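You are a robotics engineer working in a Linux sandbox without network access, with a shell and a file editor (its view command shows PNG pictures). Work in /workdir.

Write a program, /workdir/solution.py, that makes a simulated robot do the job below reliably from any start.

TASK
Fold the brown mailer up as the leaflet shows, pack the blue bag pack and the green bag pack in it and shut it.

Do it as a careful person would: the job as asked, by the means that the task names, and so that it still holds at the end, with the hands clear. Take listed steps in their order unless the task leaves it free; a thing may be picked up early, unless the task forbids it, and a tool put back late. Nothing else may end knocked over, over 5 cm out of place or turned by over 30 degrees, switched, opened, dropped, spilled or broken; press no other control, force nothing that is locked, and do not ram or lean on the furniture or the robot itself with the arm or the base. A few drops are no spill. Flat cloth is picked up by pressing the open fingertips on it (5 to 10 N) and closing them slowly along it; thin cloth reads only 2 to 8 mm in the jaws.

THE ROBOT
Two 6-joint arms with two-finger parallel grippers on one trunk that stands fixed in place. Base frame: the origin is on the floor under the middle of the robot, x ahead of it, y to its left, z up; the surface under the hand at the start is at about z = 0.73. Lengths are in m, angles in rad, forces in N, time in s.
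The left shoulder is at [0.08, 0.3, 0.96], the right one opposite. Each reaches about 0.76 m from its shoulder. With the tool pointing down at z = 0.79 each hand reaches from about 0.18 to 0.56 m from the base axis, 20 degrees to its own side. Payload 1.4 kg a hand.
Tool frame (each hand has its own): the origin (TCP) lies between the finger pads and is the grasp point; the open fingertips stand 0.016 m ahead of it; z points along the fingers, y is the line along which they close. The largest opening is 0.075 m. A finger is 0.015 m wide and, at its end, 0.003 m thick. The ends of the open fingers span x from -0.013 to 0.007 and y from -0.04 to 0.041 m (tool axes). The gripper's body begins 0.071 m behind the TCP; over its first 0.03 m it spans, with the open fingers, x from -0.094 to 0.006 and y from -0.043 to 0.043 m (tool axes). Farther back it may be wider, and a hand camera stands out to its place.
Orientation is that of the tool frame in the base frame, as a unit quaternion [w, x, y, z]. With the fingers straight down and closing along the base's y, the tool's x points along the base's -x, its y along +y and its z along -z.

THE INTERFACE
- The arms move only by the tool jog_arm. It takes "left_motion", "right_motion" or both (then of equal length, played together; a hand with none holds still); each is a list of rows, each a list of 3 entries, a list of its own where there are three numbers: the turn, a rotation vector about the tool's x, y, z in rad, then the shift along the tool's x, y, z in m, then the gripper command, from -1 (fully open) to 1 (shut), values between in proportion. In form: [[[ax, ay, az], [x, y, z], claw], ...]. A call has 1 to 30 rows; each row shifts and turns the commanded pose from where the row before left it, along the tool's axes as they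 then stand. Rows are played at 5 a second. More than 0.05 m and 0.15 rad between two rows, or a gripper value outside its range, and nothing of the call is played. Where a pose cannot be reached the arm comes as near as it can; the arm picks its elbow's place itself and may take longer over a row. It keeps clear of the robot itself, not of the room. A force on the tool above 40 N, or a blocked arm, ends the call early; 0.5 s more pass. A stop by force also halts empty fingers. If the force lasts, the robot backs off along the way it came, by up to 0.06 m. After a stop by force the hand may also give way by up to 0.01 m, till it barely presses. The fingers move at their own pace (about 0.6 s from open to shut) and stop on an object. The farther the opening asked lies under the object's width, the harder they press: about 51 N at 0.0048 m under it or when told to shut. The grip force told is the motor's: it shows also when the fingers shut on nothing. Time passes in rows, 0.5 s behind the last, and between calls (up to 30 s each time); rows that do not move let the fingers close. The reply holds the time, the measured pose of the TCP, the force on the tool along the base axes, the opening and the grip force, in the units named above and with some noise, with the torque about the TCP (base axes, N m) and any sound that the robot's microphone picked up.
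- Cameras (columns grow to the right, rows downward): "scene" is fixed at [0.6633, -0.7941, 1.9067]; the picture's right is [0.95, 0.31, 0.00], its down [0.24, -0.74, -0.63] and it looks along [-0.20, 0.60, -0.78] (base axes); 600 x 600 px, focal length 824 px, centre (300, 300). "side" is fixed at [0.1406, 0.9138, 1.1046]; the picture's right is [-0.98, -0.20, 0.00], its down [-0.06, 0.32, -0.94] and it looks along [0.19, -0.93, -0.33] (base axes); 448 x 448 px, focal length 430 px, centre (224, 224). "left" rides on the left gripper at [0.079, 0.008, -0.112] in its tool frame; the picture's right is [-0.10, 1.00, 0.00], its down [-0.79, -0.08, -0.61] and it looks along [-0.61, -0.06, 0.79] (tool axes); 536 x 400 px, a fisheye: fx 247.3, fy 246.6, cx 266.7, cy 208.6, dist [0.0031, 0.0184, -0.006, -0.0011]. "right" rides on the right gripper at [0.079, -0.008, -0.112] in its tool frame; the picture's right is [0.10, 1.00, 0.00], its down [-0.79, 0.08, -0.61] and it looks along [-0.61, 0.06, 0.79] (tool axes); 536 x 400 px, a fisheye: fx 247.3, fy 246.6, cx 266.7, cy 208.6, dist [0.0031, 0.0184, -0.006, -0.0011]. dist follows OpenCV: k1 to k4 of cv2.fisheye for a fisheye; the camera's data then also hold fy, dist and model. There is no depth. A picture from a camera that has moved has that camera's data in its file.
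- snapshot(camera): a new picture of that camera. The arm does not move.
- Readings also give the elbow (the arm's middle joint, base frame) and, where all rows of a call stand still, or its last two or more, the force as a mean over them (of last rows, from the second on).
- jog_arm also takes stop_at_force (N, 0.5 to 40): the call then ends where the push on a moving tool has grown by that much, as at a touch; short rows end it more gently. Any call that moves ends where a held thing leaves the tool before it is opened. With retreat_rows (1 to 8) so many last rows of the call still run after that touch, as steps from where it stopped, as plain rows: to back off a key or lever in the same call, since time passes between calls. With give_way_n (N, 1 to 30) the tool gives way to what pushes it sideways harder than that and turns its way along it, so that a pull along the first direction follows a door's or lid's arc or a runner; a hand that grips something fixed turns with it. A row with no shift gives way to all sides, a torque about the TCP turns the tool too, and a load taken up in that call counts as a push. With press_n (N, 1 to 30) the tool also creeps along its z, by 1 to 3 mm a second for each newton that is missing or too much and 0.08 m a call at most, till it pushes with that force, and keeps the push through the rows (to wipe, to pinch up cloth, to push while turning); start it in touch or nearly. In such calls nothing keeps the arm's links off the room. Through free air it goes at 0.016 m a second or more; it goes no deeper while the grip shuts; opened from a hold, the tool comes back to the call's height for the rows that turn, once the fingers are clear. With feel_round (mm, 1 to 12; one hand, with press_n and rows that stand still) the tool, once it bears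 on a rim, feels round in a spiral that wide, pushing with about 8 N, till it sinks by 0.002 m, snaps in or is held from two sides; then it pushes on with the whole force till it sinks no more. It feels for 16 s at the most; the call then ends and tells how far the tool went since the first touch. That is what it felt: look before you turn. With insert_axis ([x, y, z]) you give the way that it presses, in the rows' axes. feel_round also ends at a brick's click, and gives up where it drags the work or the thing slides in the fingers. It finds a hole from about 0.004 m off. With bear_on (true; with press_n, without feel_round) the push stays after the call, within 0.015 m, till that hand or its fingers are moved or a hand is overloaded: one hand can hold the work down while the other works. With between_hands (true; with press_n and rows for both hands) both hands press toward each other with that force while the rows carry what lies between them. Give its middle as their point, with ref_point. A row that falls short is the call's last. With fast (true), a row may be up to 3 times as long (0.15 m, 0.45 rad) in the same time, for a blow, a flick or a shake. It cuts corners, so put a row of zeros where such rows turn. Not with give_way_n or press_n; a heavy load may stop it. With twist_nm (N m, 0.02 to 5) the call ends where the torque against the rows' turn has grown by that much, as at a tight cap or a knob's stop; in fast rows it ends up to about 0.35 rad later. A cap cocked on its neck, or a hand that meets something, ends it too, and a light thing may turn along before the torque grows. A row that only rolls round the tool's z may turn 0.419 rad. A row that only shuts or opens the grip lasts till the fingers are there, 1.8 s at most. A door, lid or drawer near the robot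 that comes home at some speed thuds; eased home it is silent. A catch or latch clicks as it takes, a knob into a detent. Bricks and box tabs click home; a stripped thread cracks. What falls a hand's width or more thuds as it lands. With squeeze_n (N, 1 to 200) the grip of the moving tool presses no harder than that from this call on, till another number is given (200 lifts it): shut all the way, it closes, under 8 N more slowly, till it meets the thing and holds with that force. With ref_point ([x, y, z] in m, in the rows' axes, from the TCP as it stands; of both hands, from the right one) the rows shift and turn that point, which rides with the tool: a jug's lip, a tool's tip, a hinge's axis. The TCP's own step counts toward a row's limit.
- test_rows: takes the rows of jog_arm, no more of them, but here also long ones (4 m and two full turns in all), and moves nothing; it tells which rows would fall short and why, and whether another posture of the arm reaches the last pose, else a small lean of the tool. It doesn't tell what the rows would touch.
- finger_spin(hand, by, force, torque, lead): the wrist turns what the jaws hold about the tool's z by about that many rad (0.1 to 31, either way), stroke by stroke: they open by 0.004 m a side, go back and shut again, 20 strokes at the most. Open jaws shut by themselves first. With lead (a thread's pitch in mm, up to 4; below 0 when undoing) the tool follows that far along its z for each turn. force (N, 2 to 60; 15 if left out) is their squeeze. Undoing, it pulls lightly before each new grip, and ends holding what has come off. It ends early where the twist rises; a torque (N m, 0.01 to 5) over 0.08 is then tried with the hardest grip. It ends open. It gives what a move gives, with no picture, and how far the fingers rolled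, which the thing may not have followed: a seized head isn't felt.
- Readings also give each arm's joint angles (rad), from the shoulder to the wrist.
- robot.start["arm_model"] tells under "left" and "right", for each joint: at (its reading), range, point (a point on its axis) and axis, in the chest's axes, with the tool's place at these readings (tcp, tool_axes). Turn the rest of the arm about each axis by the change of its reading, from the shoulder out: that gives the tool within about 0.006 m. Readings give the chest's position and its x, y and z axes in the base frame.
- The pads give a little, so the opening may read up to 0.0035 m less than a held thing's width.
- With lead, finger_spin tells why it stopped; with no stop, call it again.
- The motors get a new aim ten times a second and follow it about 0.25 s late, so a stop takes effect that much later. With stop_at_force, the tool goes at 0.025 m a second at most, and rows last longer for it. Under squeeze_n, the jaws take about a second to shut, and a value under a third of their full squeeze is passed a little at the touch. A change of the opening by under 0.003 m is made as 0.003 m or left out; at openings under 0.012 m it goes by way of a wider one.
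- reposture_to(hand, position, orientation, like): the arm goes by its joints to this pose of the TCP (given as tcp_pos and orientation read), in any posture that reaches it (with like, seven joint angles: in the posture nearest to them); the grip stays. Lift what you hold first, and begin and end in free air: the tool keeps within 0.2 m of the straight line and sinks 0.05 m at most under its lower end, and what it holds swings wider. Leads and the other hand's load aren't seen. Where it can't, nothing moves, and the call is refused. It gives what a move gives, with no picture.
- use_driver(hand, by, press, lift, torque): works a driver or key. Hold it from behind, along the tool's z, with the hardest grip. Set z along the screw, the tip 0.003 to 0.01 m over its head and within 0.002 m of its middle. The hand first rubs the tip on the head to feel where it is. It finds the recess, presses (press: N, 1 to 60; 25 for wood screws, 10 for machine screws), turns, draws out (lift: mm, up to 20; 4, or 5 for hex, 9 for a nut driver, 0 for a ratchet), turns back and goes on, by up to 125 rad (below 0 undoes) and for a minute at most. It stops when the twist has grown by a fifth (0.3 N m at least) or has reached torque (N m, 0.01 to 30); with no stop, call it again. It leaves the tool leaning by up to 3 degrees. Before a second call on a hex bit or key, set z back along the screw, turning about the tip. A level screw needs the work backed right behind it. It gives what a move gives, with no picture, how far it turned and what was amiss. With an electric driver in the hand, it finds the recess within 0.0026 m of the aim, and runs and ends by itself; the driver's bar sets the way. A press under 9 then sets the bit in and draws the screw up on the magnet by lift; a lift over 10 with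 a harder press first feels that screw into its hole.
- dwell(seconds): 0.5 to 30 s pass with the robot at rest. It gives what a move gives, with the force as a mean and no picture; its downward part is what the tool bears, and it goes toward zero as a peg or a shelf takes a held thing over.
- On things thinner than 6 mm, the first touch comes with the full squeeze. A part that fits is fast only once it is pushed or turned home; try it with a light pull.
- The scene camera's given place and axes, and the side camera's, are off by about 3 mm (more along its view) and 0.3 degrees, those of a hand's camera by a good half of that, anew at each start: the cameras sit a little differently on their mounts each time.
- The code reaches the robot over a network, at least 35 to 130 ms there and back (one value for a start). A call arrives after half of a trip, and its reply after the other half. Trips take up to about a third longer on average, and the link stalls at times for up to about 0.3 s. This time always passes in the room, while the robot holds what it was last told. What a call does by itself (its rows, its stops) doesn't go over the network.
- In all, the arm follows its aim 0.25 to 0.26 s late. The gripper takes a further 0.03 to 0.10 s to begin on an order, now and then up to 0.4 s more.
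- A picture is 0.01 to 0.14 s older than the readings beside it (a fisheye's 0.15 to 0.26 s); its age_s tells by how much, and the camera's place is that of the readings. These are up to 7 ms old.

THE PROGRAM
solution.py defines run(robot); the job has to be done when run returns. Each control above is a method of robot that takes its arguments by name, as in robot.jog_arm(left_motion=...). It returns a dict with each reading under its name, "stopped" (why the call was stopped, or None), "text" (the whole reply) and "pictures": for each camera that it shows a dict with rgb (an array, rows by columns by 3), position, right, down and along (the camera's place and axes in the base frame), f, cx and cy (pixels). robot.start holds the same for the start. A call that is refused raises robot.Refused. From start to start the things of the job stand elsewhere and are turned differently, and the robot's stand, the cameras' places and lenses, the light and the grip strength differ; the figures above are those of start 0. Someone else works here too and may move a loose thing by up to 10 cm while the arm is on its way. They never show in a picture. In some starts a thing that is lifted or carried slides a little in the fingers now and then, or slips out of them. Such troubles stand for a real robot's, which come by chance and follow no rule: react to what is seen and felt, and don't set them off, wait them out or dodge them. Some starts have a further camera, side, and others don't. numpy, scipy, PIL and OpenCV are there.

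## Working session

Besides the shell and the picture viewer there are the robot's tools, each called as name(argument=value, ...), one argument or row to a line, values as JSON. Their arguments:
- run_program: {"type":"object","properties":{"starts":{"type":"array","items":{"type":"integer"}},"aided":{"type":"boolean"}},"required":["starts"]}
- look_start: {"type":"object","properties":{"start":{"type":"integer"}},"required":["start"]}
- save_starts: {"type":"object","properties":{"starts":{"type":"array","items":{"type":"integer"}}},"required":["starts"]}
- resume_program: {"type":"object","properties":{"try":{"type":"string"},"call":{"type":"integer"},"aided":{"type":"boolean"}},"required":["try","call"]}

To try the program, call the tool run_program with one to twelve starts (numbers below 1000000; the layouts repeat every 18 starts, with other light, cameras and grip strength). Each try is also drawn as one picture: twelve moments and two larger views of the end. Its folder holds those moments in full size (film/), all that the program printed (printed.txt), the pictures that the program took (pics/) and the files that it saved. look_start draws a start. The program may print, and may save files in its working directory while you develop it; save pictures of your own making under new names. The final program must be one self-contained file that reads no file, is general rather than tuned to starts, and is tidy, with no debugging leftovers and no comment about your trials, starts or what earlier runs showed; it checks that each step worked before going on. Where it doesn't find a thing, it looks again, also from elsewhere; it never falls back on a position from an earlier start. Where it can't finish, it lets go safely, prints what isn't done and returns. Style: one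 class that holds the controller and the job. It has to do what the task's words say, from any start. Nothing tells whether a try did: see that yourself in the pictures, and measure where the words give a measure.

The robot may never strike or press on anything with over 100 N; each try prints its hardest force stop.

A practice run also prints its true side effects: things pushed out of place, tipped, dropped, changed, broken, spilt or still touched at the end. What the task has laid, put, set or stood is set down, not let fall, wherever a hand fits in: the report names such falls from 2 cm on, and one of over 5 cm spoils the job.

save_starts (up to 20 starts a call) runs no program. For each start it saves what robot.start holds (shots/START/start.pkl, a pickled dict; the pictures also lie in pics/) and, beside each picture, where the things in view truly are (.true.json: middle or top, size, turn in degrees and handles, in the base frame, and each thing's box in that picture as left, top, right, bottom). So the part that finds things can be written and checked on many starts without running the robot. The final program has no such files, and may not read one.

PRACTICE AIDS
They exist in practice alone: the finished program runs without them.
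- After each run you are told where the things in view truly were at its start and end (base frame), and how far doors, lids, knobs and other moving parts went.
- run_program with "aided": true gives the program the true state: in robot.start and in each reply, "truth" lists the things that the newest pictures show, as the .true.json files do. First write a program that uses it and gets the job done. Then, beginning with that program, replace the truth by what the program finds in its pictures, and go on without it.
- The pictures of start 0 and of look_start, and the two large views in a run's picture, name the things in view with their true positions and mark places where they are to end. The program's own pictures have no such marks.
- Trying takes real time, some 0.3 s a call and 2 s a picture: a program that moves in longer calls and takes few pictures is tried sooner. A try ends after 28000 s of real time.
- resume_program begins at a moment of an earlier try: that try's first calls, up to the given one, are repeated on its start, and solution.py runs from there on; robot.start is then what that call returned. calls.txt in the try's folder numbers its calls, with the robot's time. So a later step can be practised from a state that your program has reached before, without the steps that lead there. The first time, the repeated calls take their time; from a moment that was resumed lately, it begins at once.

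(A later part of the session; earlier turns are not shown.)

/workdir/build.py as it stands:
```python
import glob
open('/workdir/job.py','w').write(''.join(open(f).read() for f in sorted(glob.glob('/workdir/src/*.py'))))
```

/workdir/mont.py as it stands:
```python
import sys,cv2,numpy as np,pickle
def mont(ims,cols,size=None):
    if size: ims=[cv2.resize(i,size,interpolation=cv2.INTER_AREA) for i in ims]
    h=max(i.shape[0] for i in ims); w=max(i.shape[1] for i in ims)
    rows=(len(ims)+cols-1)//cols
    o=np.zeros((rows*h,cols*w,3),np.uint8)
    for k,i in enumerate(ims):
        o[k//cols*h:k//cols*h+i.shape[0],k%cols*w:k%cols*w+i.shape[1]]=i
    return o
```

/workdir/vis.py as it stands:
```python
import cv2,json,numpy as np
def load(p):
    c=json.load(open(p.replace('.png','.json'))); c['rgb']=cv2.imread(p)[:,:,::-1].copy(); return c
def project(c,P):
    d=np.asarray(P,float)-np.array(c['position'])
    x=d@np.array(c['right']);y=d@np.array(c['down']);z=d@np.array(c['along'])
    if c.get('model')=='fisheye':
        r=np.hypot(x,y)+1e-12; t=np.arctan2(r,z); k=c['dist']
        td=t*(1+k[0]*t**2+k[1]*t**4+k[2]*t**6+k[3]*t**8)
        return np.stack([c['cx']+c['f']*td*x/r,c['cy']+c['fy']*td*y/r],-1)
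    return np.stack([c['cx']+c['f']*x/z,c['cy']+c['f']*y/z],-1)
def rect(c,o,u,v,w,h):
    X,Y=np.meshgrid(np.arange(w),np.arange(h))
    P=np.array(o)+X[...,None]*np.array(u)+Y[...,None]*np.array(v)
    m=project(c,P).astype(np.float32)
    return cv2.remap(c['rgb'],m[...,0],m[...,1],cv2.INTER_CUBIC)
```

```bash
cd /workdir && wc -l src/*.py dev.py dry.py build.py && cat src/0_head.py src/1_arm.py
```

```text
  114 src/0_head.py
  206 src/1_arm.py
  116 src/5_walls.py
    3 src/9_tail.py
   74 dev.py
   48 dry.py
    2 build.py
  563 total
"""Fold the brown mailer, pack the two bag packs in it and shut it.

The job is described in millimetres and degrees in the mailer's own frame: the origin lies
on the table under the middle of the base, X points to the lid, Y to the left of it, Z up.
The arms are described in metres and radians in the robot's base frame.
"""
import cv2
import numpy as np

LEFT, RIGHT = 1, -1
NAME = {LEFT: 'left', RIGHT: 'right'}
DEG = np.pi / 180
TABLE = 0.730
DOWN = np.diag([-1.0, 1.0, -1.0])

# Arm: the six moving joints, their stiffness, and the lag that friction and sag give them.
JOINTS = [0, 1, 3, 4, 5, 6]
STIFFNESS = np.array([80, 80, 80, 10, 10, 10.0])
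FRICTION = np.array([0.43, 1.5, 1.0, 0.7, 0.72, 0.85]) * DEG
SAG = np.array([0, -0.3, 0, 0, 0, 0]) * DEG
MID_POSTURE = np.array([0.5, 0.8, 1.3, 0.7, 1.6, 0])

# Errors of an arm, as expected value and spread: joint offsets (6), shift and tilt of the
# shoulder (3 + 3), shift and tilt of the tool (3 + 3), backlash (6), joint scale (6).
ERROR_MEAN = np.r_[np.array([0, 0.8, 0, 0, 0, 0]) * DEG, 0, 0, 0, 0, -DEG, 0, np.zeros(6),
                   np.array([0.2, 0.1, 0.1, 0.25, 0.23, 0.2]) * DEG, np.zeros(6)]
ERROR_SPREAD = np.r_[np.array([3, 1, 1, 4, 1, 4]) * DEG, 0.015, 0.015, 0.006, 0.7 * DEG, DEG, DEG,
                     [0.002] * 3, [0.3 * DEG] * 3, [0.1 * DEG] * 3, [0.15 * DEG] * 3, [0.004] * 6]


def rot(vector):
    return cv2.Rodrigues(np.array(vector, float))[0]


def rotvec(R):
    v = np.array([R[2, 1] - R[1, 2], R[0, 2] - R[2, 0], R[1, 0] - R[0, 1]]) / 2
    sine, cosine = np.linalg.norm(v), (np.trace(R) - 1) / 2
    if sine < 1e-6:
        return v if cosine > 0 else cv2.Rodrigues(R)[0].ravel()
    return v * np.arctan2(sine, cosine) / sine


def quaternion_matrix(q):
    q = np.array(q, float) / np.linalg.norm(q)
    K = np.cross(np.eye(3), q[1:])
    return np.eye(3) + 2 * q[0] * K + 2 * K @ K


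def spin(degrees):
    return rot([0, 0, degrees * DEG])


def wrap(degrees):
    return (degrees + 180) % 360 - 180


def attitude(heel, roll=0, pitch=0):
    """A hand that points down, its heel toward the given azimuth, then rolled and pitched."""
    return spin(heel) @ rot([roll * DEG, 0, 0]) @ rot([0, pitch * DEG, 0]) @ DOWN


def fingertip(side=0, width=0):
    """The end of one finger (side +-1) or the point between both, in the tool's frame."""
    return np.array([0.5, side * (width / 2 + 1), 16.0])


def panel_table():
    """name: (parent, point on the crease, axis of the fold, outline when flat)."""
    table = {
        'base': (None, None, None, [(-54, -93), (54, -93), (54, 93), (-54, 93)]),
        'front': ('base', (-54, 0), (0, 1), [(-113, -90), (-54, -90), (-54, 90), (-113, 90)]),
        'back': ('base', (54, 0), (0, -1), [(54, -90), (113, -90), (113, 90), (54, 90)]),
        'lid': ('back', (113, 0), (0, -1), [(113, -82), (217.4, -82), (217.4, 82), (113, 82)]),
        'tuck': ('lid', (217.4, 0), (0, -1), [(217.4, -78), (253, -78), (265, -73), (269.5, -62),
                                              (269.5, 62), (265, 73), (253, 78), (217.4, 78)])}
    ear = [(57, 90), (111, 90), (110, 116), (95, 140), (60, 140), (57.5, 137)]
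    wing = [(113.5, 82), (210.5, 82), (192, 132.5), (158, 132.5), (142, 122), (129, 110), (120, 98)]
    for side in (LEFT, RIGHT):
        for name, parent, crease, outline in (
                ('front ear', 'front', 90, [(-x, y) for x, y in ear[::-1]]),
                ('back ear', 'back', 90, ear),
                ('outer', 'base', 93, [(-55.5, 93), (55.5, 93), (55.5, 152.5), (-55.5, 152.5)]),
                ('top', ('outer', side), 152.5, [(-51.5, 152.5), (51.5, 152.5), (51.5, 159), (-51.5, 159)]),
                ('inner', ('top', side), 159, [(-51.5, 159), (51.5, 159), (49, 217), (-49, 217)]),
                ('wing', 'lid', 82, wing)):
            table[name, side] = (parent, (0, side * crease), (side, 0),
                                 [(x, side * y) for x, y in outline[::side]])
    return table


PANELS = panel_table()


class Trouble(Exception):
    """A step did not go as planned."""


class MailerJob:
    def __init__(self, robot):
        self.robot = robot
        self.reading = robot.start
        self.links, self.command, self.width, self.target, self.aim = {}, {}, {}, {}, {}
        self.heading, self.load, self.error, self.sightings = {}, {}, {}, {}
        for hand, name in NAME.items():
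            self.links[hand] = self.measure_links(robot.start['arm_model'][name])
            self.error[hand] = ERROR_MEAN.copy()
            self.sightings[hand] = []
            self.width[hand] = 75.0
            self.rest_here(hand)
        self.sounds = []
        self.place = np.zeros(3)
        self.mirror = 1
        self.angle = dict.fromkeys(PANELS, 0.0)

    # ------------------------------------------------------------------ kinematics

    def measure_links(self, model):
        chest = np.array([0, 0, 0.96])
        axes = np.array(model['axis'])[JOINTS]
        links = dict(at=np.array(model['at'])[JOINTS], range=np.array(model['range'])[JOINTS],
                     points=np.array(model['point'])[JOINTS] + chest,
                     axes=axes / np.linalg.norm(axes, axis=1)[:, None],
                     tcp=np.array(model['tcp']) + chest, tool=rot(rotvec(np.array(model['tool_axes']).T)))
        posture = np.array([0, 0.5, 1.5, 1.0, np.pi / 2, 0])
        p, R, points, axes = self.chain(links, posture)
        along = np.linalg.lstsq(np.c_[axes[4], -axes[5]], points[5] - points[4], rcond=None)[0][0]
        wrist = points[4] + axes[4] * along
        plane = np.r_[points[1:4], [wrist]] @ [1, 0, 1j] - points[0, 0]
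        links.update(posture=posture, wrist=R.T @ (wrist - p), shoulder=plane[0], bones=np.diff(plane),
                     pitch=np.arctan2(R[0, 2], -R[2, 2]),
                     signs=np.sign([axes[0, 2], *-axes[1:4, 1], axes[4, 0], -axes[5, 2]]))
        return links

    @staticmethod
    def chain(links, q):
        """The tool's nominal pose, and a point on each joint's axis with its direction."""
        R, t, points, axes = np.eye(3), np.zeros(3), [], []
        for point, axis, turn in zip(links['points'], links['axes'], q - links['at']):
            points.append(R @ point + t)
            axes.append(R @ axis)
            step = rot(axis * turn)
            R, t = R @ step, t + R @ (point - step @ point)
        return R @ links['tcp'] + t, R @ links['tool'], np.array(points), np.array(axes)

    @staticmethod
    def unchain(links, p, R):
        """Joint angles for a nominal pose, elbow up; a pose too far away gives a straight arm."""
        wrist = p + R @ links['wrist']
        out = wrist[:2] - links['points'][0, :2]
        azimuth = np.arctan2(out[1], out[0])
        M = rot([0, 0, -azimuth]) @ R
        roll, pitch = np.arcsin(np.clip(M[1, 2], -1, 1)), np.arctan2(M[0, 2], -M[2, 2])
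        twist = attitude(0, roll / DEG).T @ rot([0, pitch, 0]) @ M
        pitch -= links['pitch']
        upper, fore, offset = links['bones']
        span = complex(np.hypot(*out), wrist[2]) - links['shoulder'] - offset * np.exp(1j * pitch)
        a, b = abs(upper), abs(fore)
        elbow = np.arccos(np.clip((abs(span) ** 2 - a * a - b * b) / (2 * a * b), -1, 1))
        lift = np.angle(span) + np.arctan2(b * np.sin(elbow), a + b * np.cos(elbow))
        first, second = lift - np.angle(upper), lift - elbow - np.angle(fore)
        turns = [azimuth, first, second - first, pitch - second, roll, np.arctan2(twist[1, 0], twist[0, 0])]
        return links['posture'] + links['signs'] * turns

    def true_pose(self, hand, angles, error=None):
        e = self.error[hand] if error is None else error
        links = self.links[hand]
        p, R = self.chain(links, angles + e[:6] + e[24:] * (angles - MID_POSTURE))[:2]
        tilt, root = rot(e[9:12]), links['points'][0]
        return tilt @ (p + R @ e[12:15] - root) + root + e[6:9], tilt @ R @ rot(e[15:18])

    def angles_for(self, hand, p, R):
        e, links = self.error[hand], self.links[hand]
        tilt, root = rot(e[9:12]), links['points'][0]
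        R = tilt.T @ R @ rot(-e[15:18])
        q = self.unchain(links, tilt.T @ (p - root - e[6:9]) + root - R @ e[12:15], R)
        return (q - e[:6] + e[24:] * MID_POSTURE) / (1 + e[24:])

    def slack(self, hand, angles):
        """How far the nearest joint is from its end stop."""
        low, high = self.links[hand]['range'].T
        return min((angles - low).min(), (high - angles).min())

    def read_joints(self, hand):
        return np.array(self.reading[NAME[hand] + '_joint angles'])[JOINTS]

    def read_pose(self, hand):
        return (np.array(self.reading[NAME[hand] + '_tcp_pos']),
                quaternion_matrix(self.reading[NAME[hand] + '_orientation']))

    def read_width(self, hand):
        return self.reading[NAME[hand] + '_grip_width'] * 1000

    def sensed_pose(self, hand, q=None, lag=None, error=None):
        """Where the tool truly is, from the motors' angles and the way they are pulled."""
        if q is None:
            q = self.read_joints(hand)
            lag = self.target[hand] - q
        e = self.error[hand] if error is None else error
        return self.true_pose(hand, q - e[18:24] * np.tanh(lag / (0.6 * FRICTION)), e)

    # ---------------------------------------------------------------------- motion

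    def rest_here(self, hand):
        """The robot has taken the measured pose as its command."""
        self.command[hand] = self.read_pose(hand)
        self.target[hand] = self.read_joints(hand)
        self.aim[hand] = self.read_joints(hand)
        self.heading[hand] = np.zeros(6)
        self.load[hand] = np.zeros(6)

    def frame(self, place=None):
        """Axes and origin of the mailer's frame; mirrored work has its Y reversed."""
        x, y, turn = self.place if place is None else place
        return spin(turn) * [1, self.mirror, 1], np.array([x / 1000, y / 1000, TABLE])

    def leg(self, point, turn, width=None, by=fingertip(), push=(0, 0, 0), at=None,
            pace=20, rows=None, place=None):
        """One straight move of the tool point `by` to `point`, pushing with `push` through `at`."""
        axes, origin = self.frame(place)
        flip = np.array([1, self.mirror, 1])
        R = axes @ (attitude(*turn) if len(np.shape(turn)) == 1 else turn) * flip
        by = by * flip / 1000
        p = axes @ point / 1000 + origin
        force = axes @ push
        lever = R @ by + (0 if at is None else axes @ np.subtract(at, point) / 1000)
        return dict(p=p, R=R, width=width, by=by, load=np.r_[force, np.cross(lever, force)],
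                    pace=pace / 1000, rows=rows)

    def route(self, hand, legs):
        """Joint angles, opening and load for each row along the legs."""
        angles, width, load = self.aim[hand], self.width[hand], self.load[hand]
        steps = []
        for leg in legs:
            p0, R0 = self.true_pose(hand, angles)
            by, turn = leg['by'], rotvec(R0.T @ leg['R'])
            shift = leg['p'] - p0 - R0 @ by
            width = width if leg['width'] is None else leg['width']
            first, last = angles, self.angles_for(hand, leg['p'] - leg['R'] @ by, leg['R'])
            rows = leg['rows'] or int(max(np.linalg.norm(shift) / leg['pace'],
                                          np.abs(last - first).max() / (5 * leg['pace']))) + 1
            for t in np.arange(1, rows + 1) / rows:
                if leg.get('swing'):
                    angles = first + (last - first) * t
                else:
                    R = R0 @ rot(turn * t)
                    angles = self.angles_for(hand, p0 + R0 @ by + shift * t - R @ by, R)
                steps.append((angles, width, load + (leg['load'] - load) * t))
            load = leg['load']
        return steps

    def go(self, legs, rest=0, **options):
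        """Play the legs of one hand or both, allowing for the joints' friction and give."""
        routes = {hand: self.route(hand, way if isinstance(way, list) else [way]) for hand, way in legs.items()}
        count = max(map(len, routes.values())) + rest
        if any(self.slack(hand, step[0]) < -0.05 for hand in routes for step in routes[hand]):
            self.out_of_reach(routes)
        rows = {hand: [] for hand in routes}
        for i in range(count):
            poses = {hand: self.lead(hand, *steps[min(i, len(steps) - 1)]) for hand, steps in routes.items()}
            parts = 1 + int(max(max(np.linalg.norm(p - self.command[hand][0]) / 0.048,
                                    np.linalg.norm(rotvec(self.command[hand][1].T @ R)) / 0.145)
                                for hand, (p, R) in poses.items()))
            for left in range(parts, 0, -1):
                for hand, (p, R) in poses.items():
                    p0, R0 = self.command[hand]
                    shift, turn = (p - p0) / left, rotvec(R0.T @ R) / left
                    rows[hand].append([turn.tolist(), (R0.T @ shift).tolist(), 1 - self.width[hand] / 37.5])
                    self.command[hand] = (p0 + shift, R0 @ rot(turn))
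        for i in range(0, len(rows[hand]), 30):
            self.send({hand: rows[hand][i:i + 30] for hand in rows}, options)

    def out_of_reach(self, routes):
        raise Trouble('a pose is out of reach')

    def lead(self, hand, angles, width, load):
        """The pose to command so that the arm comes to `angles` and bears `load` there."""
        links = self.links[hand]
        self.heading[hand] = np.clip(self.heading[hand] + (angles - self.aim[hand]) / (0.15 * DEG), -1, 1)
        p, _, points, axes = self.chain(links, angles)
        torque = np.cross(axes, p - points) @ load[:3] + axes @ load[3:]
        target = angles + self.heading[hand] * (FRICTION + self.error[hand][18:24]) + SAG + torque / STIFFNESS
        self.target[hand] = np.clip(target, links['range'][:, 0] + 0.01, links['range'][:, 1] - 0.01)
        self.aim[hand], self.width[hand], self.load[hand] = angles, float(width), load
        return self.chain(links, self.target[hand])[:2]

    def send(self, rows, options):
        reply = self.robot.jog_arm(**{NAME[hand] + '_motion': rows[hand] for hand in rows}, **options)
        self.take(reply)
        short = [key for key in reply if 'out of reach' in key]
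        if reply['stopped'] or short:
            for hand in rows:
                self.rest_here(hand)
            raise Trouble(reply['stopped'] or short[0])

    def take(self, reply):
        self.reading = reply
        self.sounds += [str(value) for key, value in reply.items() if 'sound' in key or 'hear' in key]

    def wait(self, seconds):
        self.take(self.robot.dwell(seconds=seconds))

    def where(self, hand, by=fingertip()):
        """A tool point's place in the mailer's frame."""
        axes, origin = self.frame()
        p, R = self.sensed_pose(hand)
        return axes.T @ (p + R @ (by * [1, self.mirror, 1]) / 1000 - origin) * 1000

    def free(self, point, turn, width=None, pace=35):
        """A leg through free air to a place in the base frame, made joint by joint."""
        mirror, self.mirror = self.mirror, 1
        leg = self.leg(point, turn, width, pace=pace, place=(0, 0, 0))
        self.mirror = mirror
        return dict(leg, swing=True)

    def aside(self, hand, width=None):
        return self.free((300, hand * 400, 190), (0,), width)

    def park(self, *hands):
        self.go({hand: self.aside(hand) for hand in hands})
```

```bash
cd /workdir && cat src/5_walls.py src/9_tail.py dev.py dry.py build.py solution.py
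```

```text
    # --------------------------------------------------------- front and back wall

    def on_wall(self, crease, along, radius, slope, lean, width=0, press=0, moment=0, **more):
        """Jaws on a wall whose crease lies at X = crease and which rises at `slope` from -X.

        `press` keeps the crease on the table while `moment` bends the wall over the base."""
        point = (crease - radius * np.cos(slope * DEG), along, 1.5 + radius * np.sin(slope * DEG))
        through = (crease - np.sign(crease) * 1000 * moment / max(press, 1), np.clip(along, -90, 90), 0)
        return self.leg(point, (-90, 90 - slope, -lean), width, push=(0, 0, -press), at=through, **more)

    def start_front_wall(self):
        """One hand pinches the flat wall's edge up a little, the other slips under and folds it."""
        lifter, folder = self.mirror, -self.mirror
        inner, lower = fingertip(1, 75), fingertip(-1, 24)

        def lift(roll, width, push, height=6, rows=3):
            return self.leg((-42, 45, height), (-90, roll, -12), width, fingertip(1, 70 if width < 75 else 75),
                            push, rows=rows)

        def wedge(x, height=4.5, **more):
            return self.leg((x, -66, height), (-90, 66, 0), 26, lower, **more)

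        self.go({lifter: dict(lift(3.3, 75, (0, 0, 0), 70, None), swing=True),
                 folder: dict(wedge(-150, 70), swing=True)})
        self.go({lifter: [lift(3.3, 75, (0, 0, 0), 20), lift(3.3, 75, (0, 0, 0), rows=4)],
                 folder: [wedge(-140, 22, rows=3), wedge(-135, 12, rows=3)]})
        self.go({lifter: lift(3.3, 75, (0, 0, -17), rows=4)})
        self.go({lifter: [lift(3.3, 60, (2, 0, -17), rows=5), lift(-6, 60, (2, 0, -17), rows=5)]}, squeeze_n=7)
        self.trace('pinch', lifter)
        self.go({lifter: lift(-8, 60, (2, 0, -17), rows=1), folder: wedge(-125, rows=3)})
        self.go({folder: wedge(-93, push=(1, 0, 0), rows=4)})
        self.trace('wedge', folder)
        self.go({folder: self.leg((-92.5, -66, 15.5), (-90, 66, 0), 0, rows=4)}, rest=2)
        self.go({folder: self.on_wall(-54, -66, 41, 28, 0, press=6, moment=0.35, rows=3)})
        self.trace('held', folder)
        self.go({lifter: [self.leg((-40, 45, 6), (-90, -6, -12), 75, inner, rows=3),
                          self.leg((-30, 45, 70), (-90, -15, -12), 75, inner), self.aside(lifter)]}, squeeze_n=200)
        self.go({folder: [self.on_wall(-54, -66, 41, slope, 0, press=7, moment=0.35) for slope in (45, 60, 75, 90)]})
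        self.wait(8)
        self.trace('folded', folder)
        self.go({folder: [self.on_wall(-54, -66, 41, 70, 0, press=4, moment=0.2), self.on_wall(-54, -66, 41, 50, 0)]})
        self.carry(folder, -66, 41, 50, 0, (self.depth, -self.mirror * 30, self.mirror * 90))
        self.go({folder: [self.on_wall(-54, -66, 41, 50, 0, 24, rows=3), self.on_wall(-54, -66, 100, 50, 0, 24)]})

    def take_front_wall(self, hand, along, lean):
        slope = self.angle['front']

        def jaws(radius, width, **more):
            return self.on_wall(-54, along + (radius - 32) * np.tan(lean * DEG), radius, slope, lean, width, **more)

        self.go({hand: dict(jaws(110, 44), swing=True)})
        self.go({hand: [jaws(75, 44), jaws(45, 30, pace=10), jaws(32, 26, pace=7), jaws(32, 0, rows=4)]})
        self.trace('taken', hand)
        if self.read_width(hand) < 1:
            raise Trouble('the front wall is not in the jaws')

    def carry(self, hand, along, radius, slope, lean, place, lift=4):
        """Slide the mailer to `place` by its front wall."""
        change = np.subtract(place, self.place)
        count = int(max(np.hypot(*change[:2]) / 30, abs(change[2]) / 8)) + 1
        self.go({hand: [self.on_wall(-54, along, radius + lift, slope, lean, place=self.place + change * i / count)
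                        for i in range(count + 1)] + [self.on_wall(-54, along, radius, slope, lean, place=place, rows=2)]})
        self.place = np.array(place, float)

    def raise_walls(self):
        m = self.mirror
        holder, folder = -m, m
        along, lean = -25, 30
        self.take_front_wall(holder, along, lean)
        self.go({holder: self.on_wall(-54, along, 32, 60, lean, press=3, moment=0.15)})
        self.carry(holder, along, 32, 60, lean, (self.depth, -m * 60, m * 108))
        self.trace('carried', holder)
        self.go({holder: [self.on_wall(-54, along, 32, slope, lean, press=8, moment=0.45) for slope in range(75, 136, 10)]})
        self.trace('over', holder)
        self.wait(25)
        self.trace('over', holder)
        self.go({holder: [self.on_wall(-54, along, 32, slope, lean, press=press, moment=press * 0.05)
                          for slope, press in ((130, 6), (115, 4), (100, 2), (85, 0))]})
        self.carry(holder, along, 32, 80, lean, (self.depth, -m * 80, m * 75))
        self.trace('carried', holder)
        self.mark('front')


    def raise_back_wall(self):
        m = self.mirror
        holder, folder = -m, m
        along, lean, tilt = -25, 30, 25
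        slope = self.angle['front'] - tilt - 5

        def reach(back, width, **more):
            return self.on_wall(-54, 120 + back * np.sin(50 * DEG), 142 + back * np.cos(50 * DEG), 180 - tilt, 50, width, **more)

        def fold(angle, width=0, back=0, **more):
            return self.on_wall(54, 120 + back * np.sin(50 * DEG), 34 + back * np.cos(50 * DEG), 180 - angle, 50, width, **more)

        self.carry(holder, along, 32, slope, lean, self.PL, lift=1)
        self.go({folder: dict(reach(110, 60), swing=True)}, rest=2)
        self.trace('tilted', holder, folder)
        self.snap(NAME[folder])
        self.go({folder: [reach(40, 60), reach(0, 60, pace=10), reach(0, 0, rows=5)]})
        self.view({'front': slope + tilt}, tilt=tilt)
        self.trace('ear', holder, folder)
        if self.read_width(folder) < 1:
            raise Trouble('the back ear is not in the jaws')
        self.go({holder: [self.on_wall(-54, along, 32, slope, lean, 30, rows=4),
                          self.on_wall(-54, along + 25, 80, slope, lean, 30), self.aside(holder)]})
        self.go({folder: [fold(38, press=6, moment=0.35)] + [fold(angle, press=8, moment=0.45) for angle in range(52, 133, 10)]})
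        self.view({'back': 132})
        self.trace('over', folder)
        self.wait(25)
        self.trace('over', folder)
        self.snap('scene')
        self.go({folder: [fold(angle, press=press, moment=press * 0.05) for angle, press in ((120, 6), (105, 4), (92, 2), (80, 0))]})
        self.trace('back', folder)
        self.mark('back')
        self.go({folder: [fold(80, 30, rows=4), fold(80, 30, 70), self.aside(folder)]})

def run(robot):
    MailerJob(robot).work()
"""dev harness: truth, marks, logs"""
import numpy as np,pickle,re
from job import *
np.set_printoptions(precision=1,suppress=True,linewidth=200)
def key(n):
    w=n.split()[2:]
    s={'left':1,'right':-1}.get(w[0])
    if s: return ({'front ear':'front ear','back ear':'back ear','outer wall':'outer','wall top':'top','inner wall':'inner','lid wing':'wing'}[' '.join(w[1:])],s)
    return w[0]
def short(k): return k if isinstance(k,str) else 'LR'[k[1]<0]+''.join(w[0] for w in k[0].split())
class Spy:
    def __init__(s,robot,job): s.r=robot;s.j=job;s.start=robot.start;s.Refused=robot.Refused
    def __getattr__(s,name):
        def f(**k):
            r=getattr(s.r,name)(**k);j=s.j
            j.n+=1;j.note(r)
            e=dict(kind=name,n=j.n,r={a:b for a,b in r.items() if a not in('pictures','truth')},truth=dict(j.truth),target=dict(j.target),error=dict(j.error),place=j.place.copy(),angle=dict(j.angle))
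            if name=='snapshot': e.update(c=k['camera'],cam=r['pictures'][k['camera']],r={a:b for a,b in j.reading.items() if a not in('pictures','truth')},kind='snap')
            j.log.append(e)
            if r.get('stopped') or any('out of reach' in a for a in r): print('STOP',j.n,r['stopped'],[(a,r[a]) for a in r if 'out of reach' in a])
            for a in r:
                if 'sound' in a or 'hear' in a: print('SOUND',j.n,a,r[a])
            return r
        return f
class Dev(MailerJob):
    DRY=False
    def __init__(s,robot,resume=None):
        s.n=0;s.truth={};s.log=[];s.depth=420
        if resume:
            st=pickle.load(open(f'/workdir/runs/{resume[0]}/state_{resume[1]}.pkl','rb'))
            if 'cmd' in st:
                robot.start['arm_model']=st['model'];MailerJob.__init__(s,robot)
                for h,n in NAME.items():
                    s.command[h]=st['cmd'][n];s.width[h]=(1-st['grip'][n])*37.5;s.error[h]=st['par'][n];s.target[h]=st['qc'][n];s.aim[h]=st['aim'][n];s.heading[h]=st['dir'][n];s.sightings[h]=st['obs'][n]
                s.n=st['n'];s.truth=st['truth']
            else: s.__dict__.update(st)
            if not s.DRY and 'left_tcp_pos' in robot.start: s.reading=robot.start
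        else: MailerJob.__init__(s,robot)
        s.robot=Spy(robot,s);s.note(robot.start)
    def note(s,r):
        t=r.get('truth')
        if t:
            for x in (t['things'] if isinstance(t,dict) else t): s.truth[x['name']]=dict(x,n=s.n)
    def tplace(s):
        m=s.truth['brown mailer'];return np.array([m['centre'][0]*1000,m['centre'][1]*1000,wrap(m['yaw']+90)])
    def tangles(s): return {key(n):t['now'] for n,t in s.truth.items() if 'now' in t}
    def cheat(s,*cams):
        for c in cams: s.robot.snapshot(camera=c)
        s.place=s.tplace();s.angle.update(s.tangles())
    def trace(s,tag,*hands):
        o=f'[{s.n}] {tag}'
        for h in hands: o+=f" {NAME[h][0]}{s.where(h)} F{s.frame()[0].T@s.reading[NAME[h]+'_wrist_force']} w{s.read_width(h):.1f}"
        if 'brown mailer' in s.truth:
            m=s.truth['brown mailer'];o+=f" | {s.tplace().round().astype(int)} z{m['centre'][2]*1000-731.5:.0f} t{m['tilt']} "+' '.join(f"{short(key(n))}={t['now']:.0f}"+('' if t['n']==s.n else '?') for n,t in sorted(s.truth.items()) if 'now' in t and abs(t['now'])>1.9)
        print(o)
    def view(s,*a,**k): pass
    def snap(s,*cams):
        for c in cams: s.robot.snapshot(camera=c)
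    def mark(s,name):
        st={k:v for k,v in s.__dict__.items() if k not in('robot','log')};st['reading']={k:v for k,v in s.reading.items() if k!='pictures'}
        pickle.dump(st,open(f'state_{name}.pkl','wb'));print('MARK',name,s.n)
    def save(s): pickle.dump(dict(log=s.log,links=s.links,truth=s.truth),open('log.pkl','wb'))
    def out_of_reach(s,routes):
        for h,st in routes.items():
            for i,x in enumerate(st):
                if s.slack(h,x[0])<-.05: print('REACH',NAME[h],i,len(st),x[0].round(2));break
        if not s.DRY: raise Trouble('reach')
def main(f,resume=None):
    def run(robot):
        d=Dev(robot,resume)
        try: f(d)
        except Trouble as e: print('TROUBLE',e);d.trace('end',1,-1)
        finally: d.save()
    return run
"""dry run of solution.py: reach and clearances. dry.py [-v] [view indices]"""
import sys,build,types,pickle,cv2
import dev
from dev import *
from model import hand as handcloud,_cyl,draw,cKDTree
import model
OLD={'front':'fw','back':'bw','lid':'l','tuck':'tf'}
def oldang(a): return {(OLD.get(k) or (k if isinstance(k,str) else 'lr'[k[1]<0]+{'front ear':'fe','back ear':'be','outer':'ow','top':'wt','inner':'iw','wing':'lW'}[k[0]])):v for k,v in a.items()}
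def armcloud(s,h,q):
    p,R,P,A=s.chain(s.links[h],q);P=P*1000;c=p*1000+R@[-44,0,-167];o=P[4]-c;o/=np.linalg.norm(o)
    return np.vstack([_cyl(c+o*25,c+o*95,33,10),_cyl(P[3]-A[3]*38,P[3]+A[3]*38,33,10),_cyl(P[3],c+o*45,25,10),_cyl(P[2]+(P[3]-P[2])*.2,P[3],32,12),_cyl(P[1],P[2],35,14)])/1000
def cloud(s,h,nominal=False):
    q=(s.target if nominal else s.aim)[h];p0,R0=s.chain(s.links[h],q)[:2];p,R=(p0,R0) if nominal else s.true_pose(h,q)
    return np.vstack([handcloud(NAME[h],s.width[h])@R.T+p,(armcloud(s,h,q)-p0)@R0@R.T+p])
NF=2*len(model.FING);LOG=[];W={}
lead0=Dev.lead
def lead(s,h,*a):
    o=lead0(s,h,*a);W['i']=W.get('i',0)+1
    def low(k,v): W[k]=min(W.get(k,(9e9,)),v)
    lo,hi=s.links[h]['range'].T;m=np.minimum(s.aim[h]-lo,hi-s.aim[h]);low('lim',(round(m.min(),2),NAME[h][0],int(m.argmin())+1,W['i']))
    for nom in(False,True):
        a,b=cloud(s,h,nom),cloud(s,-h,nom);low('hands',(round(min(cKDTree(a).query(b[::2],distance_upper_bound=0.08)[0].min(),.08)*1000),W['i']))
        P=a[:-550];low('slab',(round(1000*np.linalg.norm(np.c_[P[:,0]-.166,np.abs(P[:,2]-.82)-.035,np.abs(P[:,1])-.43].clip(0),axis=1).min()),W['i']))
        if not nom: low('body',(round(a[NF:,2].min()*1000-730),W['i']));low('tips',(round(a[:NF,2].min()*1000-730),W['i']));low('far',(-round(a[a[:,2]<.95,0].max(initial=0)*1000),))
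    return o
def send(s,rows,options):
    s.n+=1
    for h in rows:
        q=np.zeros(7);q[JOINTS]=s.aim[h];s.reading[NAME[h]+'_joint angles']=q;s.reading[NAME[h]+'_grip_width']=max(s.width[h],2.5)/1000
    if W and ('-v' in sys.argv or W['hands'][0]<25 or W['lim'][0]<.2 or W['slab'][0]<25 or W['body'][0]<10 or W['tips'][0]<2): print(f'  call {s.n} ({W.pop("i")}):',*[f'{k} {" ".join(map(str,v))};' for k,v in W.items()])
    W.clear()
def view(s,ang={},title='',tilt=0,**k):
    m,s.mirror=s.mirror,1;R,t=s.frame();s.mirror=m;ang=oldang({**s.angle,**ang});C=[(cloud(s,h)-t)@R*1000 for h in(1,-1)]
    if tilt: C=[(c-[-54,0,0])@rot([0,-tilt*DEG,0])+[-54,0,0] for c in C]
    for h,c in zip('lr',C):
        g=model.gap(np.c_[-c[:,1],c[:,0],c[:,2]-1.5],ang);g={n:round(float(v),1) for n,v in g.items() if v<10}
        if g: print('  view',len(LOG),title,h,g)
    LOG.append(draw(ang,C,title=title,**k))
Dev.lead=lead;Dev.send=send;Dev.view=view;Dev.DRY=True
Dev.trace=lambda s,t,*a:'-v' in sys.argv and print(s.n,t);Dev.mark=Dev.save=Dev.snap=lambda s,*a:None;Dev.cheat=lambda s,*a:s.place.any() or setattr(s,'place',s.tplace())
Dev.wait=lambda s,t:setattr(s,'n',s.n+1)
class Rb:
    start=dict(pickle.load(open('shots/14/start.pkl','rb')));start.pop('truth',None);Refused=Exception
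import solution
solution.run(Rb)
if LOG:
    a=[int(x) for x in sys.argv[1:] if x.isdigit()] or range(min(3,len(LOG)))
    cv2.imwrite('v/a.png',np.vstack([LOG[i] for i in a]))
import glob
open('/workdir/job.py','w').write(''.join(open(f).read() for f in sorted(glob.glob('/workdir/src/*.py'))))
import sys,os; sys.path.insert(0,'/workdir')
from dev import *
def f(d):
    W=lambda s,w=0,r=32,**k:d.on_wall(-54,-25,r,s,30,w,**k)
    d.carry(-1,-25,32,85,30,(450,-60,85))
    for lo,t in ((65,0),(50,0),(35,0),(35,25)):
        d.go({-1:W(lo)},rest=2);d.trace(lo,-1)
        if t: d.wait(t);d.trace(lo,-1)
        d.go({-1:[W(70),W(70,36,rows=4),W(70,44,45,rows=3)]});d.trace('open',-1)
        d.go({-1:[W(70,30,rows=3),W(70,0,rows=4)]})
    for s in (80,90,100):
        d.go({-1:W(s)},rest=2);d.trace(s,-1)
run=main(f,('030_start14','front'))
```

View /workdir/start0/pics/000_scene.png

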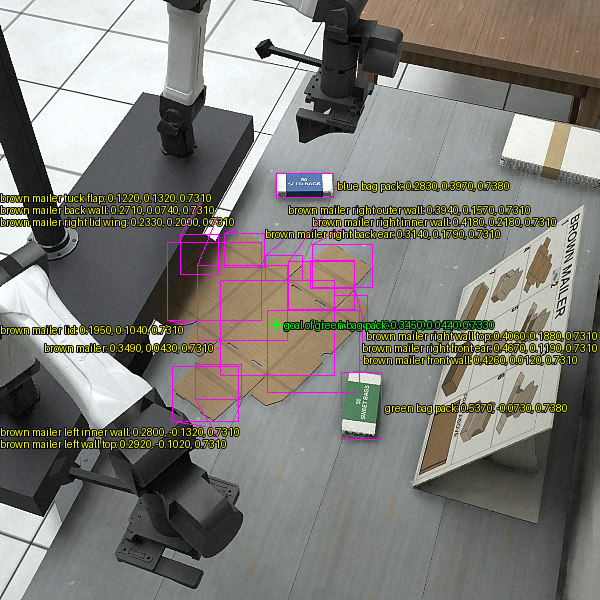

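```bash
cd /workdir && cat model.py | head -120; cat show.py; ls runs | tail -20; ls shots/14 shots/14/pics; cat shots/14/pics/000_scene.true.json | head -c 3500
```

```text
import numpy as np,cv2
from kin import *
from scipy.spatial import cKDTree
D2R=np.pi/180
def _box(lo,hi,s=6):
    g=[np.linspace(a,b,max(2,int(np.ceil((b-a)/s))+1)) for a,b in zip(lo,hi)]
    P=np.stack(np.meshgrid(*g,indexing='ij'),-1).reshape(-1,3)
    return P[((P==lo)|(P==hi)).any(1)]
def _cyl(a,b,r,s=7):
    a,b=np.array(a,float),np.array(b,float);L=np.linalg.norm(b-a);z=(b-a)/L;x=np.cross(z,[.3,.5,.8]);x/=np.linalg.norm(x);y=np.cross(z,x);P=[]
    for t in np.linspace(0,L,int(L/s)+2):
        for rr in ([r] if 0<t<L else np.linspace(r,3,int(r/s)+1)):
            an=np.linspace(0,2*np.pi,int(2*np.pi*rr/s)+3);P.append(a+z*t+rr*(np.cos(an)[:,None]*x+np.sin(an)[:,None]*y))
    return np.vstack(P)
def _finger():
    P=[]
    for h in [0,1.5,3,5,7,10,13,16,20,24,28,32,36,40,44,47,50,53,58,63,68,74,80]:
        x0=np.interp(h,[0,10,20,30,40,50,53],[-5,-16,-28,-41,-56,-82,-98]);t=np.interp(h,[0,26,68],[2.2,6.5,24])
        for x in np.linspace(x0,6,int((6-x0)/4)+2):
            for y in np.linspace(0,t,int(t/6)+2): P.append([x,y,16-h])
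    return np.array(P)
FING=_finger()
BODY=np.vstack([_box(np.array([-94,-43,-80.]),np.array([6,43,-64.])),_cyl([-44,0,-80],[-44,0,-190],28),_box(np.array([-92,-14,-108.]),np.array([-70,14,-80.]))])
def hand(h,w):
    sg=1 if h=='left' else -1
    f=FING+[0,w/2,0]
    cam=np.vstack([_cyl([-16,0,-120],[75,sg*8,-120],5),_cyl([83,sg*8,-130],[83,sg*8,-108],14)])
    return np.vstack([f,f*[1,-1,1],BODY,cam])/1000
def arm(K,q):
    p,R,P,A=K.fk(q,True);P=P*1000;c=p*1000+R@[-44,0,-167]
    o=P[4]-c;o/=np.linalg.norm(o)
    return np.vstack([_cyl(c+o*25,c+o*95,33,10),_cyl(P[3]-A[3]*38,P[3]+A[3]*38,33,10),_cyl(P[3],c+o*45,25,10),_cyl(P[2]+(P[3]-P[2])*.2+np.cross(A[2],P[3]-P[2])*0.0,P[3],32,12),_cyl(P[1],P[2],35,14)])/1000
# name: parent, hinge point, fold axis, outline (flat, mm)
def _panels():
    Pn={'base':(None,None,None,[(-93,-54),(93,-54),(93,54),(-93,54)]),
     'fw':('base',(0,-54),(-1,0),[(-90,-54),(-90,-113),(90,-113),(90,-54)]),
     'bw':('base',(0,54),(1,0),[(-90,54),(90,54),(90,113),(-90,113)]),
     'l':('bw',(0,113),(1,0),[(-82,113),(82,113),(82,217.4),(-82,217.4)]),
     'tf':('l',(0,217.4),(1,0),[(-78,217.4),(78,217.4),(78,253),(73,265),(62,269.5),(-62,269.5),(-73,265),(-78,253)])}
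    for n,s in(('r',1),('l',-1)):
        m=lambda o,t=1:[(s*x,t*y) for x,y in (o if s*t>0 else o[::-1])]
        ear=[(90,57),(137,57.5),(140,60),(140,95),(116,110),(90,111)]
        Pn[n+'be']=('bw',(s*90,0),(0,-s),m(ear));Pn[n+'fe']=('fw',(s*90,0),(0,-s),m(ear,-1))
        Pn[n+'ow']=('base',(s*93,0),(0,-s),m([(93,-55.5),(152.5,-55.5),(152.5,55.5),(93,55.5)]))
        Pn[n+'wt']=(n+'ow',(s*152.5,0),(0,-s),m([(152.5,-51.5),(159,-51.5),(159,51.5),(152.5,51.5)]))
        Pn[n+'iw']=(n+'wt',(s*159,0),(0,-s),m([(159,-51.5),(217,-49),(217,49),(159,51.5)]))
        Pn[n+'lW']=('l',(s*82,0),(0,-s),m([(82,113.5),(98,120),(110,129),(122,142),(132.5,158),(132.5,192),(82,210.5)]))
    return Pn
PAN=_panels()
def frames(ang):
    """panel frames (R,t) mapping flat mailer coords (mm) to folded mailer coords"""
    F={'base':(np.eye(3),np.zeros(3))}
    for n,(par,c,a,o) in PAN.items():
        if par is None: continue
        r=rv(np.r_[a,0]*ang.get(n,0)*D2R);c=np.r_[c,0.];R,t=F[par];F[n]=(R@r,R@(c-r@c)+t)
    return F
def gap(P,ang):
    """least distance (mm) from points P (mailer frame mm, z=0 mid-plane) to each panel"""
    out={}
    for n,(R,t) in frames(ang).items():
        Q=(P-t)@R;o=np.array(PAN[n][3],float);e=np.roll(o,-1,0)-o;nn=np.c_[e[:,1],-e[:,0]];nn/=np.linalg.norm(nn,axis=1)[:,None]
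        d=(Q[:,:2]@nn.T-(o*nn).sum(1)).max(1);z=np.abs(Q[:,2])-1.5
        out[n]=(np.hypot(d.clip(0),z.clip(0))+np.maximum(d,z).clip(None,0)).min()
    return out
def draw(ang,clouds,views=((0,90),(0,0),(90,0)),s=1.1,size=(520,440),title=''):
    """clouds in work frame mm; views = (azimuth, elevation) of the eye's direction"""
    ims=[]
    for az,el in views:
        f=Rz(az*D2R)@Ry(el*D2R)@[1,0,0];u=Rz(az*D2R)@[0,-1,0];v=np.cross(f,u)
        im=np.full((size[1],size[0],3),255,np.uint8);pr=lambda P:np.c_[size[0]/2+s*((P-[20,0,0])@u),size[1]*(0.5+0.4*np.cos(el*D2R))+s*((P-[20,0,0])@v)]
        polys=[]
        for n,(R,t) in frames(ang).items():
            o=np.c_[np.array(PAN[n][3],float),np.zeros(len(PAN[n][3]))]@R.T+t;o=np.c_[o[:,1],-o[:,0],o[:,2]+1.5];polys.append((o.mean(0)@f,o))
        for dd,o in sorted(polys,key=lambda x:-x[0]): cv2.fillPoly(im,[pr(o).astype(np.int32)],(190,220,240))
        for P,c in zip(clouds,((200,0,0),(0,140,0),(0,0,0))):
            U=pr(P).astype(int);U=U[(U>=0).all(1)&(U<size).all(1)];im[U[:,1],U[:,0]]=c
        for dd,o in polys: cv2.polylines(im,[pr(o).astype(np.int32)],True,(0,60,200),1)
        cv2.putText(im,title,(4,16),0,0.55,(0,0,0),1);ims.append(im)
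    return np.hstack(ims)
import sys,glob,pickle,cv2,os
from mont import *
# show.py cams [run] [from] [to] [cols] [scale]
run=sys.argv[2] if len(sys.argv)>2 and sys.argv[2]!='-' else sorted(glob.glob('runs/*'))[-1][5:]
a=int(sys.argv[3]) if len(sys.argv)>3 else 0;b=int(sys.argv[4]) if len(sys.argv)>4 else 10**6
cols=int(sys.argv[5]) if len(sys.argv)>5 else 4;sc=float(sys.argv[6]) if len(sys.argv)>6 else 0.75
from vis import project
D=pickle.load(open(f'runs/{run}/log.pkl','rb'));ims=[]
for e in D['log']:
    if e['kind']=='snap' and e['c'] in sys.argv[1].split(',') and a<=e['n']<=b:
        im=e['cam']['rgb'][:,:,::-1].copy()
        if e['c'] in('scene','side'):
            c=np.array(e['truth']['brown mailer']['centre'] if e.get('truth') else e['centre'])+[0,0,0.05];u=project(e['cam'],c);k=e['cam']['f']/np.linalg.norm(c-e['cam']['position'])
            z=536/(0.46*k);im=cv2.warpAffine(im,np.array([[z,0,268-z*u[0]],[0,z,200-z*u[1]]]),(536,400),flags=cv2.INTER_CUBIC)
        cv2.putText(im,str(e['n']),(5,25),0,0.9,(0,0,255),2);ims.append(cv2.resize(im,None,fx=sc,fy=sc,interpolation=cv2.INTER_AREA))
cv2.imwrite('v/a.png',mont(ims,cols));print(len(ims))
014_start14
015_start0
016_start14
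017_start14
018_start14
019_start14
020_start14
021_start14
022_start14
023_start14
024_start14
025_start14
026_start14
027_start14
028_start14
029_start14
030_start14
031_start14
032_start14
033_start14
shots/14:
pics
start.pkl

shots/14/pics:
000_left.json
000_left.png
000_left.true.json
000_right.json
000_right.png
000_right.true.json
000_scene.json
000_scene.png
000_scene.true.json
000_side.json
000_side.png
000_side.true.json
{"time_s": 0.0, "things": [{"name": "brown mailer", "centre": [0.445, -0.003, 0.731], "size": [0.186, 0.108, 0.003], "yaw": -71.0, "tilt": 0, "foot_top_z": [0.73, 0.733], "box": [241, 265, 342, 345]}, {"name": "blue bag pack", "centre": [0.562, 0.377, 0.738], "size": [0.115, 0.055, 0.017], "yaw": 42.0, "tilt": 0, "foot_top_z": [0.73, 0.747], "box": [229, 154, 263, 193]}, {"name": "brown mailer inside", "top": [0.449, -0.002, 0.733], "size": [0.142, 0.081], "yaw": -71.0}, {"name": "green bag pack", "centre": [0.608, -0.293, 0.738], "size": [0.115, 0.055, 0.017], "yaw": 153.0, "tilt": 0, "foot_top_z": [0.73, 0.747], "box": [409, 348, 474, 383]}, {"name": "brown mailer left inner wall", "centre": [0.383, 0.175, 0.731], "handles": [[0.376, 0.195, 0.731]], "moves": "turns", "axis": [0.94, 0.33, 0.0], "pivot": [0.392, 0.147, 0.731], "now": 0.0, "shut_open": [90.0, 0.0], "box": [200, 241, 248, 282]}, {"name": "brown mailer right inner wall", "centre": [0.507, -0.18, 0.731], "handles": [[0.514, -0.2, 0.731]], "moves": "turns", "axis": [-0.94, -0.33, 0.0], "pivot": [0.498, -0.153, 0.731], "now": 0.0, "shut_open": [90.0, 0.0], "box": [339, 325, 390, 375]}, {"name": "brown mailer right front ear", "centre": [0.405, -0.137, 0.731], "handles": [[0.415, -0.153, 0.731]], "moves": "turns", "axis": [-0.94, -0.33, 0.0], "pivot": [0.395, -0.116, 0.731], "now": -0.0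, "shut_open": [90.0, 0.0], "box": [294, 344, 328, 372]}]}
```

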